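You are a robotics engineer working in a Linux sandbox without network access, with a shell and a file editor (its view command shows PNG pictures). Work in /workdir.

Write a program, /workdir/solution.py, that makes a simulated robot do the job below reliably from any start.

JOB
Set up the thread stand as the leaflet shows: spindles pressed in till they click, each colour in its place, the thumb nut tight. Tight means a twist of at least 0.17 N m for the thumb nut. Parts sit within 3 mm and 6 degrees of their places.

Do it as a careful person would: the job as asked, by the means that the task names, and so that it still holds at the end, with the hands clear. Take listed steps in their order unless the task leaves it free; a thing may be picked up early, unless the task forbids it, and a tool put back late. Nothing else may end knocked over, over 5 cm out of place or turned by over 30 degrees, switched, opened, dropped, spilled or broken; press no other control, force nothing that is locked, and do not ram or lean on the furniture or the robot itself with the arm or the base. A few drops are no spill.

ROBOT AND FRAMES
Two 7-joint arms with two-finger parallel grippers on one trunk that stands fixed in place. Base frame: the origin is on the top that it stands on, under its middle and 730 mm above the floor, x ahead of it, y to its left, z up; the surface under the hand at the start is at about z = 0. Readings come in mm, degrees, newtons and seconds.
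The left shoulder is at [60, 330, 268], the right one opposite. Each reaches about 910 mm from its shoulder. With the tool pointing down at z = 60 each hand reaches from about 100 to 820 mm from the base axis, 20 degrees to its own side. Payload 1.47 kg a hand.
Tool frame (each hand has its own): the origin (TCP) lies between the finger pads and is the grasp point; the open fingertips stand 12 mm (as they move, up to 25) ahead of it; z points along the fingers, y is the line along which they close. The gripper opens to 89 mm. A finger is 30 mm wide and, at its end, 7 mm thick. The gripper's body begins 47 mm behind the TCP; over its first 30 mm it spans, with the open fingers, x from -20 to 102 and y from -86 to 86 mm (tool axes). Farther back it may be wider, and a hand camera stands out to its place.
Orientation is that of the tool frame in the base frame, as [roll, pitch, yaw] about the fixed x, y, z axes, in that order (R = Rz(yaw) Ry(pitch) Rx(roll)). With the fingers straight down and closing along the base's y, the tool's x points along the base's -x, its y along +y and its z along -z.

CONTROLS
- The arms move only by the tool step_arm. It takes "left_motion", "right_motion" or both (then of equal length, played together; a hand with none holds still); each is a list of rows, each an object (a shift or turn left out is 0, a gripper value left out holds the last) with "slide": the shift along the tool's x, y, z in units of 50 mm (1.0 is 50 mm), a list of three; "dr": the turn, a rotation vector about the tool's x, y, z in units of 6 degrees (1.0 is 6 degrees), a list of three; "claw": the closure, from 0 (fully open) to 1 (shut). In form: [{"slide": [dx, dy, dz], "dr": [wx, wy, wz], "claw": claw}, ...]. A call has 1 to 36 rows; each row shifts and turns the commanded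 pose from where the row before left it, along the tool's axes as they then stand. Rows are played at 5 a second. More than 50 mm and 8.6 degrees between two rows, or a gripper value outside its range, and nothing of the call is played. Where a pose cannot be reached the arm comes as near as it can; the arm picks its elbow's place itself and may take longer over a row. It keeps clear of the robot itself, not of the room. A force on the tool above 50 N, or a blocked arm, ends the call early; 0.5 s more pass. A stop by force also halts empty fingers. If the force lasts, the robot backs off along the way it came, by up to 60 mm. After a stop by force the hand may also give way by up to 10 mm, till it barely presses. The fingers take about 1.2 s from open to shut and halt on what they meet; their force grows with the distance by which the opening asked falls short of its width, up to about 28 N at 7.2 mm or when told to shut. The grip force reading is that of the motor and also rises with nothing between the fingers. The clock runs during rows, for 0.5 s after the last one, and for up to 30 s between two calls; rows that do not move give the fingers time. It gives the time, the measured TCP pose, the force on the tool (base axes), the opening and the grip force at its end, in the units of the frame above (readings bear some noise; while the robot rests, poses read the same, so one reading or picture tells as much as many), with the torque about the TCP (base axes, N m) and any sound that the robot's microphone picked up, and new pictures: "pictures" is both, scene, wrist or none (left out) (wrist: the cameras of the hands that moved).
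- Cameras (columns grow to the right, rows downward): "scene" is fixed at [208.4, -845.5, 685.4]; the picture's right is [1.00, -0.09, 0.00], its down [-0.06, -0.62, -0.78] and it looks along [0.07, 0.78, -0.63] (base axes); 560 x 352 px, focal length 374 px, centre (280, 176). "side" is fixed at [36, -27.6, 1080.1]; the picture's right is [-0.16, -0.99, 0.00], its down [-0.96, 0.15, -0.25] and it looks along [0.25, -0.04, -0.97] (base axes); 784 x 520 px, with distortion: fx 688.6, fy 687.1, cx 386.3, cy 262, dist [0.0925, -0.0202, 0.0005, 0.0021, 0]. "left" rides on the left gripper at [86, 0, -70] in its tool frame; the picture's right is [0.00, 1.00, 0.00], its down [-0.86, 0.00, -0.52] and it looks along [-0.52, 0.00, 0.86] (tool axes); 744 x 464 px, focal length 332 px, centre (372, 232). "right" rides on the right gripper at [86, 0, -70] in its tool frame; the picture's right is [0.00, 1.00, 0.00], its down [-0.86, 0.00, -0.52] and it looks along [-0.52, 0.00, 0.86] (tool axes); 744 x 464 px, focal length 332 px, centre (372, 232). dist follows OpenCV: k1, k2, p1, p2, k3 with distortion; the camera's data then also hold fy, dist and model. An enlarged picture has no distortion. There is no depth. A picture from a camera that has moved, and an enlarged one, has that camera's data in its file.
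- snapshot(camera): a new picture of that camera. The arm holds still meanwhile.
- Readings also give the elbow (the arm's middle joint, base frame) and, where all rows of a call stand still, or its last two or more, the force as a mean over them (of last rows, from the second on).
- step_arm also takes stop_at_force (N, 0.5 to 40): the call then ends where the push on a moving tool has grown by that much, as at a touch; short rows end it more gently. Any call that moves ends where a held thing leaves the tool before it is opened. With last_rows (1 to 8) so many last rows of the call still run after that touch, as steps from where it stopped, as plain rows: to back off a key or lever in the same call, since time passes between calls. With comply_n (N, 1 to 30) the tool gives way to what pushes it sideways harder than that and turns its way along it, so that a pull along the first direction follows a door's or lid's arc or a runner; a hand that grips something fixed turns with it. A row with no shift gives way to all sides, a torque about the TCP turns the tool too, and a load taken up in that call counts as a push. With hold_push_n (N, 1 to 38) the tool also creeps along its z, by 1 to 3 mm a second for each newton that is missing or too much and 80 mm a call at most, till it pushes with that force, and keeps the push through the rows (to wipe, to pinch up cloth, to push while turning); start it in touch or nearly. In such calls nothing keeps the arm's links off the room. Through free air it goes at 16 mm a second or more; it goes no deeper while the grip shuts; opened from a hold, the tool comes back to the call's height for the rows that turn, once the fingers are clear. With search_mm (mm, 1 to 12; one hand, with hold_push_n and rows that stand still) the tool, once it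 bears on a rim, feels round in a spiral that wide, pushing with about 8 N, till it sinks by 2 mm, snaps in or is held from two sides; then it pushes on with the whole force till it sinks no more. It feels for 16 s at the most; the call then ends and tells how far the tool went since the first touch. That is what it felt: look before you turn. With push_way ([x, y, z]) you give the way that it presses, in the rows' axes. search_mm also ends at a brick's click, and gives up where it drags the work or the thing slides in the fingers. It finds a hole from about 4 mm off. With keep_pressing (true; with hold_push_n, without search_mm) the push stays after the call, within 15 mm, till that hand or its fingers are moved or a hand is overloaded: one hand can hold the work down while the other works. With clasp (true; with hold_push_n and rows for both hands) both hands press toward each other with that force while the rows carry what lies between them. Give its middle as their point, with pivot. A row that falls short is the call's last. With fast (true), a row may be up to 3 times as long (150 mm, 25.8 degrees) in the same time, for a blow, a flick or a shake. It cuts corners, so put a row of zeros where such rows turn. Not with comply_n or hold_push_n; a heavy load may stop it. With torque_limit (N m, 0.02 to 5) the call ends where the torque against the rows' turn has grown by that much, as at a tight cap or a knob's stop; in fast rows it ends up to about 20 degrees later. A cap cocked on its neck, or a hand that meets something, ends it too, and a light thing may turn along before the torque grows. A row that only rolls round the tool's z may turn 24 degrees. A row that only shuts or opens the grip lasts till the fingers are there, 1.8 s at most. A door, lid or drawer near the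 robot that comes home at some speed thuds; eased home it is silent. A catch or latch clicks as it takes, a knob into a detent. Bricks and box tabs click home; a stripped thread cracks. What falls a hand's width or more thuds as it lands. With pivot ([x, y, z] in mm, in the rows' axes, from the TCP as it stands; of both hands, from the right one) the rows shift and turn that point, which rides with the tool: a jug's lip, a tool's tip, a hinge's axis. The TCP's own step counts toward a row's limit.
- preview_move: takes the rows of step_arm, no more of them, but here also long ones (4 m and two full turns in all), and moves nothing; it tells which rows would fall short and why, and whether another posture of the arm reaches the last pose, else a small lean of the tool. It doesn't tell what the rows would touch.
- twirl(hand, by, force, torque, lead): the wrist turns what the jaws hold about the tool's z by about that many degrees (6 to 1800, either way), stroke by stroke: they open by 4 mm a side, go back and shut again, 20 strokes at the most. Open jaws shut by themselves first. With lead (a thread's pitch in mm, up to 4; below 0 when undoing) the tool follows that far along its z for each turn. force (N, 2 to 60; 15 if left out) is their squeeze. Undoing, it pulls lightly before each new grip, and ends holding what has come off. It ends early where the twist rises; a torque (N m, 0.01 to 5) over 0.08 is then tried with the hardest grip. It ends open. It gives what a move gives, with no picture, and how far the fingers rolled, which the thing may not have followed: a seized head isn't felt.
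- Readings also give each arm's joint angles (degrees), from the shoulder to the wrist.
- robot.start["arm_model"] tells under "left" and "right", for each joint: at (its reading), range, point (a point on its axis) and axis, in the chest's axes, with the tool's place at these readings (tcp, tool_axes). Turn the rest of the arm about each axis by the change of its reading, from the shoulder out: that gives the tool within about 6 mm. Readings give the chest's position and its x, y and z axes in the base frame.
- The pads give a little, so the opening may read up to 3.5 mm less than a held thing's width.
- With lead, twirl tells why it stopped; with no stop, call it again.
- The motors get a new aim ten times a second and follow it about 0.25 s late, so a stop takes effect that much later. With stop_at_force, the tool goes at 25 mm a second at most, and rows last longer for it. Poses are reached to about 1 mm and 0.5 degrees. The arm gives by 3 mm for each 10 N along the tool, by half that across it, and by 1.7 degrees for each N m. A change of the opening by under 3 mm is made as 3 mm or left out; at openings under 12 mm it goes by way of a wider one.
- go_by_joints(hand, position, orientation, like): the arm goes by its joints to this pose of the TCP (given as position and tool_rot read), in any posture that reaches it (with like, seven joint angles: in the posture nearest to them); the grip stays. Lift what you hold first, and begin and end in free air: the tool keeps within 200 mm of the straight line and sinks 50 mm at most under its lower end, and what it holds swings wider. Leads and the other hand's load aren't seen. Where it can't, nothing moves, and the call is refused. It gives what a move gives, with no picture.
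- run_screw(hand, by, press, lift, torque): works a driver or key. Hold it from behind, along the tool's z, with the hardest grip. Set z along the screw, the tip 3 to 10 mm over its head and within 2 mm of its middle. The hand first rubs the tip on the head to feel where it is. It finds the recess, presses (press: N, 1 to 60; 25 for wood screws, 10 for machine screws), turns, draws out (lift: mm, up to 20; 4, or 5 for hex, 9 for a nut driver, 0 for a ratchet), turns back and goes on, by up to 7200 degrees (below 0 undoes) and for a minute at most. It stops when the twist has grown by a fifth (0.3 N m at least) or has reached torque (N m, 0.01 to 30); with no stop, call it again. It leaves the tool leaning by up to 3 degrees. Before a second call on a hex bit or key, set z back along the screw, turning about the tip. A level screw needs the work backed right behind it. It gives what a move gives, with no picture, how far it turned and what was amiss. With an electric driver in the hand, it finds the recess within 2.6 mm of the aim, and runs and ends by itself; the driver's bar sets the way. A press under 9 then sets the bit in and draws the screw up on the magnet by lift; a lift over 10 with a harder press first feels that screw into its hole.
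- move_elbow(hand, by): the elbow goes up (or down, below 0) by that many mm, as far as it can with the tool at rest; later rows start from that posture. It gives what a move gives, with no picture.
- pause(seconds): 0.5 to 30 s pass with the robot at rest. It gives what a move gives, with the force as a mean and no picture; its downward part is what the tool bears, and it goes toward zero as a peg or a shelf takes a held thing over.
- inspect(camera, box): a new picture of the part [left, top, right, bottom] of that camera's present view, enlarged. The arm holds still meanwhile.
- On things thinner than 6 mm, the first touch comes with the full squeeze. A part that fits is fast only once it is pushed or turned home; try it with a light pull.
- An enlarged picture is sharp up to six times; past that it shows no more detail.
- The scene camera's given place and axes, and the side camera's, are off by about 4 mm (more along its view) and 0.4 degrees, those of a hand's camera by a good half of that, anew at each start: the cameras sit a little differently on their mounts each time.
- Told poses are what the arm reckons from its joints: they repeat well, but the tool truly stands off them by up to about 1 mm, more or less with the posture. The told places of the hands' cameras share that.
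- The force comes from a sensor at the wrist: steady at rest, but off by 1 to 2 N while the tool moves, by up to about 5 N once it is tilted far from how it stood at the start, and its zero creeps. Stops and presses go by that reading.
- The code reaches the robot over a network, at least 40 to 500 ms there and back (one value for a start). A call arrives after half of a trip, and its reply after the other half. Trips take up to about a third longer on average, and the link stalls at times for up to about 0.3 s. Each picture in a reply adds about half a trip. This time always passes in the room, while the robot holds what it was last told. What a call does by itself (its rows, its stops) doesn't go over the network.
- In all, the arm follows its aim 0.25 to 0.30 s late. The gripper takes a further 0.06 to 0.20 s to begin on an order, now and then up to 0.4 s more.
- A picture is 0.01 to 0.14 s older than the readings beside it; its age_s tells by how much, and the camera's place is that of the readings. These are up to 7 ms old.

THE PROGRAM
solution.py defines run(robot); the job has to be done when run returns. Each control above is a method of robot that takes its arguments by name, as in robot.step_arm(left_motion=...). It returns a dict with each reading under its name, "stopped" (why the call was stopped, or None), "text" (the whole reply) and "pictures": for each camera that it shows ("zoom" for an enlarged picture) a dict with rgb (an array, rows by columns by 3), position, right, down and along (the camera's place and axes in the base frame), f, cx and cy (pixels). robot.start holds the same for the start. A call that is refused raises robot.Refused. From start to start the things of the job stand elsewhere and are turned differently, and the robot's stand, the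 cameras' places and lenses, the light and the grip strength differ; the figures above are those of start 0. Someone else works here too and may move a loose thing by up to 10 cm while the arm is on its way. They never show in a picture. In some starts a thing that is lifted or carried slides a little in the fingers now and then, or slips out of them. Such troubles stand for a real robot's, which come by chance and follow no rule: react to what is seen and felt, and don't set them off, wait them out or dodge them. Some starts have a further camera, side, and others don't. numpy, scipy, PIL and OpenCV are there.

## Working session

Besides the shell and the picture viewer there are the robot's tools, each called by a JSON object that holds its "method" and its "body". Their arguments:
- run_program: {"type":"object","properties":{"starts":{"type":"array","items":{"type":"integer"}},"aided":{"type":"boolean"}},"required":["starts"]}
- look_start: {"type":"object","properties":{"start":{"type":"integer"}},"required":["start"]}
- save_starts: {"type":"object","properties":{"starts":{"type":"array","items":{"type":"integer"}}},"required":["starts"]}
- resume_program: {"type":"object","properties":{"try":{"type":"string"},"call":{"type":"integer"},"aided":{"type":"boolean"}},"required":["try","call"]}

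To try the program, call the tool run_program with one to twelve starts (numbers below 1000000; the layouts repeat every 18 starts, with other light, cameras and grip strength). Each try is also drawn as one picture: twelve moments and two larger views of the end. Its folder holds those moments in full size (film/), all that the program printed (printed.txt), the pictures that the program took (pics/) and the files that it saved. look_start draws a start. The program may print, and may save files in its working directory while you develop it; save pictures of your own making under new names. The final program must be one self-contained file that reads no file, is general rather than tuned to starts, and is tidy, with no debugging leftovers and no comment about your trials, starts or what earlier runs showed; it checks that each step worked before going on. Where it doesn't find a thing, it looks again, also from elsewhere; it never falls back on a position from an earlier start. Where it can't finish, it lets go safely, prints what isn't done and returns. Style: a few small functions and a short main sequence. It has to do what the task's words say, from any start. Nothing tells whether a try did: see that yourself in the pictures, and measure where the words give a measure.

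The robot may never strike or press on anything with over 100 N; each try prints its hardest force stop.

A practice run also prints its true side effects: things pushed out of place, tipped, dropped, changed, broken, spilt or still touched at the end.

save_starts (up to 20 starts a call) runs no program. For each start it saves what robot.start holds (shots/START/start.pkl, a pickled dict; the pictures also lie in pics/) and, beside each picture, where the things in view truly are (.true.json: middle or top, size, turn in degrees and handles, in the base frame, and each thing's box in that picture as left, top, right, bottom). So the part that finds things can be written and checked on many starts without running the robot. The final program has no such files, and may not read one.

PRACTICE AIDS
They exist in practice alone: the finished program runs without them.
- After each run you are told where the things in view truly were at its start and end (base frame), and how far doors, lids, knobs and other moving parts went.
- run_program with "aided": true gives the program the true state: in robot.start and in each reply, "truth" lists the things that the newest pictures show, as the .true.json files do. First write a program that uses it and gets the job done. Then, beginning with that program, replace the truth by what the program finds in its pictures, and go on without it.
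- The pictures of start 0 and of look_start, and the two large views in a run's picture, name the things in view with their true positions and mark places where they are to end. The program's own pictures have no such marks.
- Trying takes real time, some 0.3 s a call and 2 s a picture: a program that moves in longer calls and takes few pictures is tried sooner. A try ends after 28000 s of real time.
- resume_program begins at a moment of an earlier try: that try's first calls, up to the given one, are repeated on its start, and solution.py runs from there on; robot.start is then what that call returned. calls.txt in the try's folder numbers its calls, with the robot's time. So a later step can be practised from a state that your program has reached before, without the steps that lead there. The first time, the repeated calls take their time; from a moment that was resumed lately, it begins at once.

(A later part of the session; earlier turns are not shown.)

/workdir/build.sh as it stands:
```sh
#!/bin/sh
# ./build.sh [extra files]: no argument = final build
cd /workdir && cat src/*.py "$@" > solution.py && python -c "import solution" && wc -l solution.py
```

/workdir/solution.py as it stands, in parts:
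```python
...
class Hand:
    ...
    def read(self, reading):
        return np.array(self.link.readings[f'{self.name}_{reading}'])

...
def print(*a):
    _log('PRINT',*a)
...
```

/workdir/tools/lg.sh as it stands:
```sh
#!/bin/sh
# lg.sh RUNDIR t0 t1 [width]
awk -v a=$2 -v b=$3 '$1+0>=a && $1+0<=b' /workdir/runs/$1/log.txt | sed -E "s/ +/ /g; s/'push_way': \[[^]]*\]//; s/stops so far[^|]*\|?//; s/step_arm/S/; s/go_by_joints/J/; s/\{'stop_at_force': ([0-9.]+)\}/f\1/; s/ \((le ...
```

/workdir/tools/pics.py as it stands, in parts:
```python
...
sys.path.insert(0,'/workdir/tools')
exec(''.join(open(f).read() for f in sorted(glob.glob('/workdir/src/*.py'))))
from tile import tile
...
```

View /workdir/view/leaf020.png

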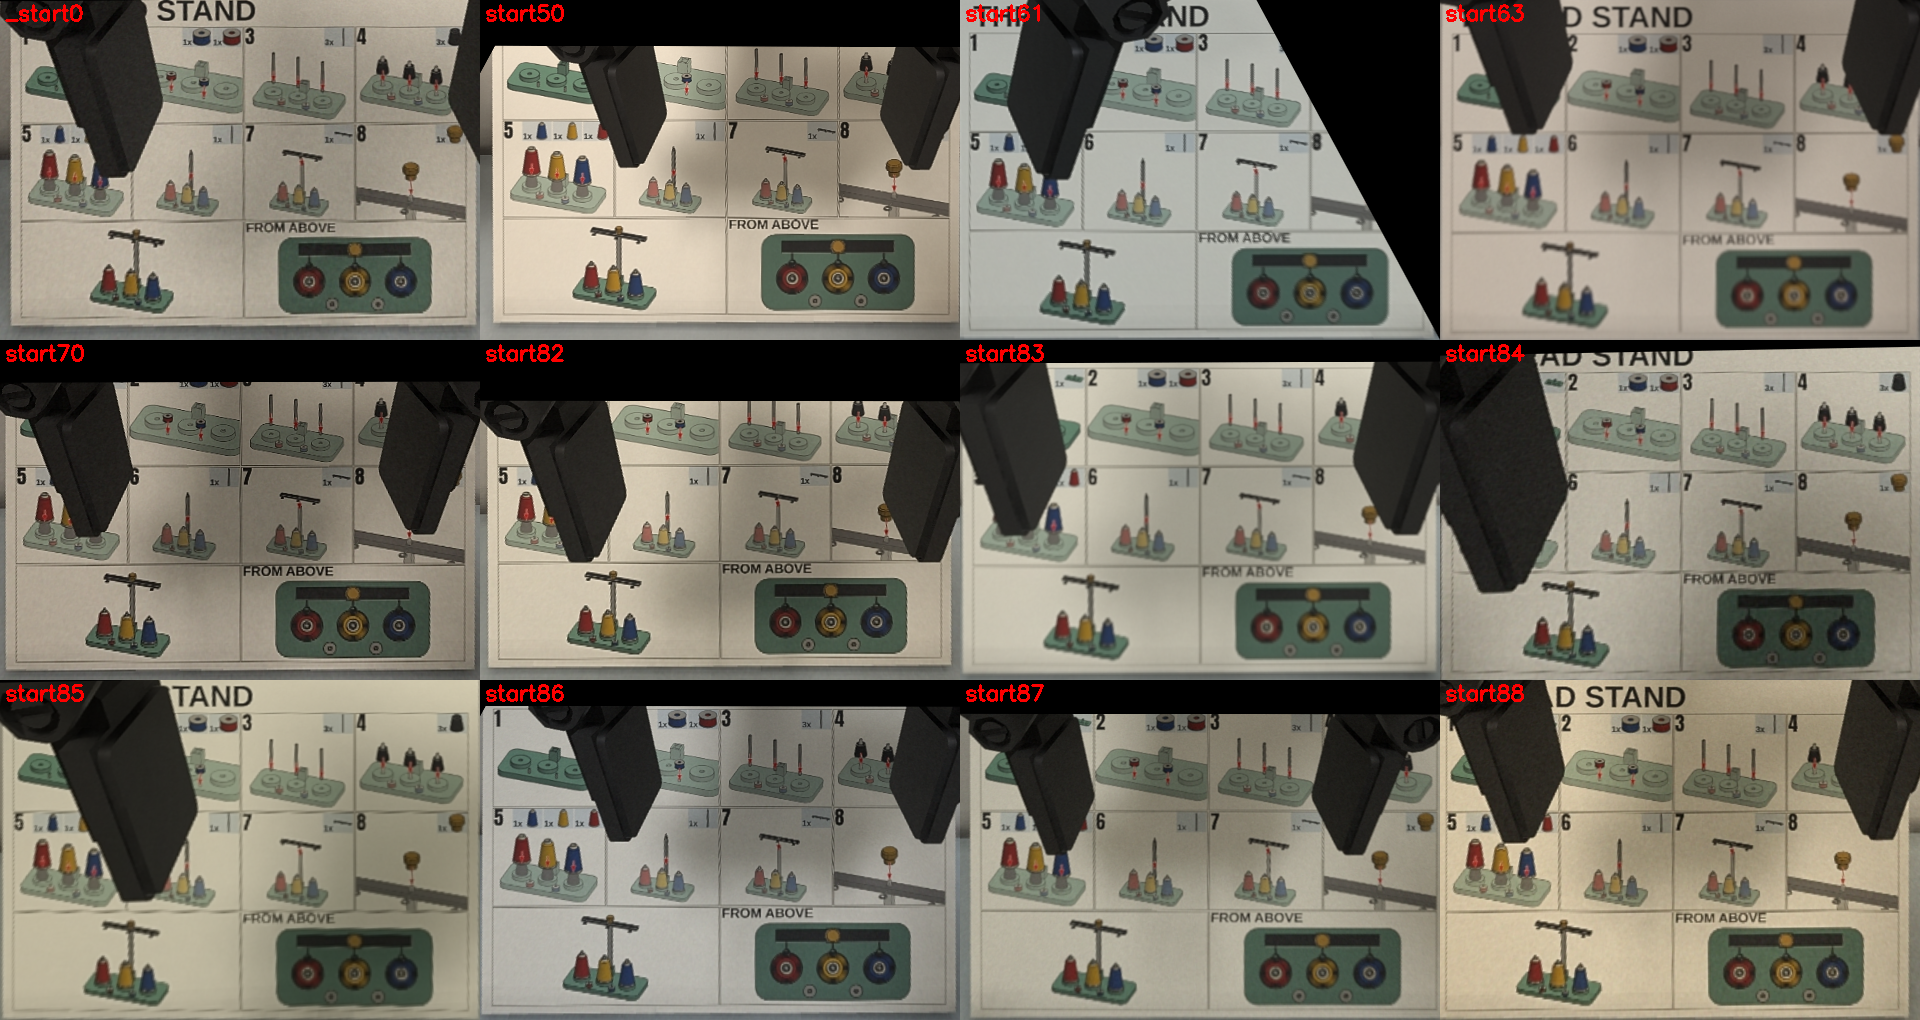

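```bash
cd /workdir && cp -r src dev/src_v4 && ./build.sh && cat > tools/lint.py <<'E'
import ast,re,collections,glob
src=open('/workdir/solution.py').read();tree=ast.parse(src)
words=collections.Counter(re.findall(r'[A-Za-z_]\w*',re.sub(r'(?s)""".*?"""|#[^\n]*','',src)))
names=set()
for n in ast.walk(tree):
    if isinstance(n,(ast.FunctionDef,ast.ClassDef)): names.add(n.name)
    elif isinstance(n,ast.Name) and isinstance(n.ctx,ast.Store): names.add(n.id)
    elif isinstance(n,ast.Attribute) and isinstance(n.ctx,ast.Store): names.add(n.attr)
    elif isinstance(n,ast.alias): names.add(n.asname or n.name)
print('unused',[n for n in names if words[n]<2])
for f in ast.walk(tree):
    if isinstance(f,ast.FunctionDef):
        loads={n.id for n in ast.walk(f) if isinstance(n,ast.Name) and isinstance(n.ctx,ast.Load)}
        st={n.id for n in ast.walk(f) if isinstance(n,ast.Name) and isinstance(n.ctx,ast.Store)}|{a.arg for a in f.args.args}
        if st-loads-{'_'}: print('unused local',f.name,st-loads-{'_'})
        if f.end_lineno-f.lineno>20: print('long',f.name,f.end_lineno-f.lineno+1)
for fn in sorted(glob.glob('/workdir/src/*.py')):
    for i,l in enumerate(open(fn),1):
        if len(l.rstrip())>120: print(fn[13:15],i,l.rstrip())
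E
python tools/lint.py
```

```text
1738 solution.py
unused ['run']
long fit_edges 25
unused local sample {'self'}
long stance 24
unused local measure_load {'self'}
10 138     rows[:, 0], rows[:, 1, :2], rows[:, 2] = np.c_[points * radius + at, np.full(count, z)], out[:, ::-1] * [-1, 1], Z * facing
10 197         return 2 * np.max([np.interp(heights, (solid.least[2], solid.most[2]), (solid.low[:, 1].max(), solid.high[:, 1].max()), 0, 0)
20 32 LEAFLET = Shape(block((11.5, 78), (-169, -32), (0, 0.1), 12, SHEET), block((0, 297), (-210, 210), (-2, 0), 0, SHEET), spacing=8)
20 37 CONE = Shape(drum(5.5, 70.7, 24, 15.7), drum(0, 5.5, 25.1, 24.1), drum(70.7, 78, 11.25, 10.05), marks=[rim(78, 6.8)], bare=2)
30 69             maps.append(cv2.GaussianBlur(cv2.dilate((clearness * across).astype(np.float32), disc), (0, 0), 0.3 + reach / 2))
40 29                               (8, (half + 5, half + 40), (-60, tip - 50)), (8, (20, 54 + 0.8 * half), (-100, tip - 59))):
40 37     body = Solid(block((-37, 37), (-46, 46), (0, 1)).low[:, :2], block((-21, 21), (-51, 51), (0, 1)).low[:, :2], -150, -47)
45 69         """Whether a grip leaves its place in view and lets it go all the way down; a nut has to be in line with the tool."""
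45 173     spindles = [Thing(f'{side} spindle', SPINDLES, 'steel', stand, shift(*at, PLATE_TOP)) for side, at in zip(sides, SEATS)]
45 174     holders = [Thing(f'{side} cone holder', HOLDERS, 'black', stand, shift(*at, SEAT_TOP)) for side, at in zip(sides, SEATS)]
47 18             scores = edges[(picture.ways(points, directions), *picture.cells(points + spots[:, None]))].mean(1) * np.sqrt(shares)
60 64         gripper, tool, other_tool = hand_shape(OPEN), hand.chain.forward(joints)[2], other.chain.forward(other_joints)[2]
60 94         """Whether a move by joints keeps the gap; within lag steps of a tight start or end it need only be no tighter."""
60 99                    >= min(gap, first + 2 * max(k - lag, -1), last + 2 * max(count - k - lag, -1)) for k in range(1, count))
60 153         hand = min(self.hands, key=lambda hand: norm(hand.chain.shoulder - point) + 0.5 * norm(hand.pose[:3, 3] - point))
70 13     return picture.sample(picture.colours[thing.colour], picture.project(skin)).sum() / max(len(skin), 4) if len(skin) else 0
70 17     """A thing's pose near the guess and how well it agrees with the pictures, which it does not if its colour is missing."""
70 19         pose, agreement = fit_edges(pictures, thing.shape, guess, LOOSE if loose else (4, 4, 1, 0.1, 0.1, 2), in_view=0.3)
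70 45         """Aims a hand's camera at a point, from about that side of the line from the shoulder. Tells whether it could."""
70 67         if len(pictures) < 2 or min(fit_edges([picture], stand.shape, stand.pose, LOOSE)[1] for picture in pictures) < 0.5:
70 111             if score > 0.4 and len(tried) < 3 and all(norm(spot - other) > min(thing.shape.radius, 40) for other in tried):
80 12     """A way to take or leave a part: the part's pose, the tool's path to it, the joints at that path's start, and a cost."""
80 31     lean, twist = (np.degrees(np.arccos(np.clip(cosine, -1, 1))) for cosine in (-tools[:, 2, 2], (outward * facing).sum(1)))
80 51         """The handiest of a part's poses for taking it or, given a height to come down from, for leaving it; or None."""
80 80             options.append((fixed, *[slant_costs(hand, poses @ grip.tool).min() for poses in (starts, goals)], hand, grip))
80 102                 if np.ptp(floor) == 0 and floor[0] <= BOARD_TOP and room.is_clear(ring, shift(*spot + floor[0] * Z), 0, [part]):
80 117         """How to take a part so that it can go to its place, if it is the wanted one, or else to a rest stop; or None."""
90 153             fits = [fit_edges([picture], part.shape, tool @ hand.load_pose, spread, tool @ shift(z=15)) for spread in IN_HAND]
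90 270         """Tells whether the bar is square to the stand. If the nut has dragged it round, the flat pads pinch it straight."""
90 272         if not (self.finder.view(hand, bar.middle) and self.finder.confirm(hand, bar, bar.pose, bar.pose @ turn(-5 * Z))):
```

```bash
cd /workdir && grep -h PRINT runs/01[5-9]_*/log.txt runs/020*/log.txt | sed -E 's/.*PRINT //; s/(left|middle|right|red|blue|yellow) //; s/\[.*//; s/Not fitted.*//' | sort | uniq -c | sort -rn | head -50; cat tools/ed.py
```

```text
     39 Trying again: go_by_joints was refused: it found no way there; nothing moved.
     31 The thread stand is set up.
     19 Trying again: the hand has no free way to 
     14 Trying again: the bobbin is not between the fingers.
     11 Trying again: the thumb nut is not between the fingers.
     11 Trying again: the cone holder is not where it was.
      9 Trying again: the stand is not where it was.
      8 Trying again: the bobbin is not where it was.
      8 Trying again: the bobbin is not where it was left.
      6 Trying again: the cone slipped out of the fingers.
      3 Trying again: the thumb nut is not where it was.
      3 Trying again: the spindle has shifted in the fingers.
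      3 Trying again: the cone has shifted in the fingers.
      3 Giving up: too many tries have failed. 
      2 Trying again: the cone is not where it was.
      2 Trying again: the bobbin could not be reached: the fingers met something.
      1 Trying again: the thumb nut slipped out of the fingers.
      1 Trying again: the spindle did not slide home.
      1 Trying again: the mast slipped out of the fingers.
      1 Trying again: the cone holder slipped out of the fingers.
      1 Trying again: the cone holder is not where it was left.
      1 Trying again: the bobbin slipped out of the fingers.
      1 Giving up: there is no room to put the mast down. 
      1 Giving up: the rack is nowhere to be seen. 
import glob
def ed(key,*pairs):
    p=glob.glob(f'/workdir/src/{key}*.py')[0] if '/' not in key else key
    s=open(p).read()
    for a,b in zip(pairs[::2],pairs[1::2]):
        assert s.count(a)==1,(key,s.count(a),a)
        s=s.replace(a,b)
    open(p,'w').write(s)

def between(key,a,b,new):
    p=glob.glob(f'/workdir/src/{key}*.py')[0] if '/' not in key else key
    s=open(p).read();i=s.index(a);j=s.index(b,i) if b else len(s)
    open(p,'w').write(s[:i]+new+s[j:])
```

```bash
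cd /workdir && grep -c "not between" runs/01[5-9]_*/log.txt runs/020*/log.txt | grep -v ':0'; grep "stand is not where" runs/01[5-9]_*/log.txt runs/020*/log.txt | cut -c1-60; grep -h "not between" -B3 runs/019*/log.txt | cut -c1-160 | head
```

```text
runs/015_start45/log.txt:13
runs/015_start53/log.txt:11
runs/019_start63/log.txt:1
runs/019_start0/log.txt: 806.1 PRINT Trying again: the stand
runs/019_start0/log.txt: 823.6 PRINT Trying again: the stand
runs/019_start0/log.txt: 840.0 PRINT Trying again: the stand
runs/019_start0/log.txt: 857.4 PRINT Trying again: the stand
runs/019_start0/log.txt: 873.9 PRINT Trying again: the stand
runs/019_start0/log.txt: 891.5 PRINT Trying again: the stand
runs/019_start0/log.txt: 911.6 PRINT Trying again: the stand
runs/019_start0/log.txt: 932.2 PRINT Trying again: the stand
runs/019_start0/log.txt: 951.7 PRINT Trying again: the stand
 185.5    step_arm right 1  [ 161.4 -369.7   49.1] F [ 0.2 -0.1  0.2] T [0.0, 0.01, 0.0] o 0.00  
 187.2    step_arm right 1  [ 161.4 -369.7   49. ] F [ 0.2 -0.1  0. ] T [0.0, 0.02, 0.01] o 28.80  
 188.2    step_arm right 1  [ 172.  -373.2   69.8] F [ 0.2  0.1 -0.1] T [-0.01, 0.03, 0.02] o 28.80  
 188.2 PRINT Trying again: the red bobbin is not between the fingers.
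```

```bash
cd /workdir && tools/lg.sh 019_start63 170 215 190 | grep -v "fit " | head -30
```

```text
 171.6 S right 1 [ 314.9 -283.8 221. ] F [ 0.3 -0.3 0.1] T [0.04, 0.05, 0.0] o 29.10 
 175.9 J right 0 [ 173.4 -373.4 371.5] F [ 0. -0.3 -0.4] T [0.03, 0.02, -0.02] o 29.10 [-19. -42. 0. 128. -1. 124. -2.] 
 178.1 J right 0 [ 173. -373.1 68.6] F [ 0. -0.1 0. ] T [0.01, 0.0, 0.01] o 29.10 [-20. -27. 0. 171. -1. 66. -1.] 
 179.4 confirm red bobbin True [ 150.3 -366.1 8. ] t0.0 y-18 err [-1.7 0.9 -0.2] tilt 0
 182.1 S right 1 [ 165.2 -370.9 56.3] F [ 0. -0.2 0. ] T [0.02, 0.0, 0.0] o 29.10 
 183.8 S right 6 f5 [ 161.3 -369.6 49. ] F [ 0.3 -0.3 0.1] T [0.04, 0.02, 0.0] o 29.10 right hand out of reach, approached as far as the arm can: row 4 (row 4: the arm would meet the robot's
 185.5 S right 1 [ 161.4 -369.7 49.1] F [ 0.2 -0.1 0.2] T [0.0, 0.01, 0.0] o 0.00 
 187.2 S right 1 [ 161.4 -369.7 49. ] F [ 0.2 -0.1 0. ] T [0.0, 0.02, 0.01] o 28.80 
 188.2 S right 1 [ 172. -373.2 69.8] F [ 0.2 0.1 -0.1] T [-0.01, 0.03, 0.02] o 28.80 
 188.2 PRINT Trying again: the red bobbin is not between the fingers.
 190.3 J right 0 [ 211.4 -390.9 190.8] F [ 0. -0.1 -0.2] T [0.02, 0.0, 0.01] o 28.80 [-22. -72. 0. 170. -0. 82. -0.] 
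 192.8 S right 1 [ 211.4 -391. 191. ] F [-0.2 0. 0. ] T [0.0, -0.02, 0.01] o 89.00 
 194.1 confirm red bobbin True [ 151.2 -366.3 8. ] t0.0 y-18 err [-0.8 0.7 -0.2] tilt 0
 194.1 PLAN red bobbin place [ 151.2 -366.3 8. ] t0.0 y-18 4.5s NONE
 194.1 PLAN red bobbin rest [ 151.2 -366.3 8. ] t0.0 y-18 6.8s NONE
 194.1 PLAN red bobbin rest [ 151.2 -366.3 8. ] t0.0 y-18 8.0s NONE
 194.1 PLAN red bobbin place ideal [ 151.2 -366.3 8. ] t0.0 y-18 4.2s right pitch -30 [10.5 -0. 28.7] w 21 costs 2.09 5.50 [-24. -27. 0. 171. 1. 66. 1.]
 194.1 PLAN yellow cone rest [ 259.2 -437.9 8. ] t0.0 y178 0.1s right pitch 0 [ 0. -0. 76.3] w 36 costs 0.33 0.00 [-29. -47. 0. 170. -0. 57. 0.]
```

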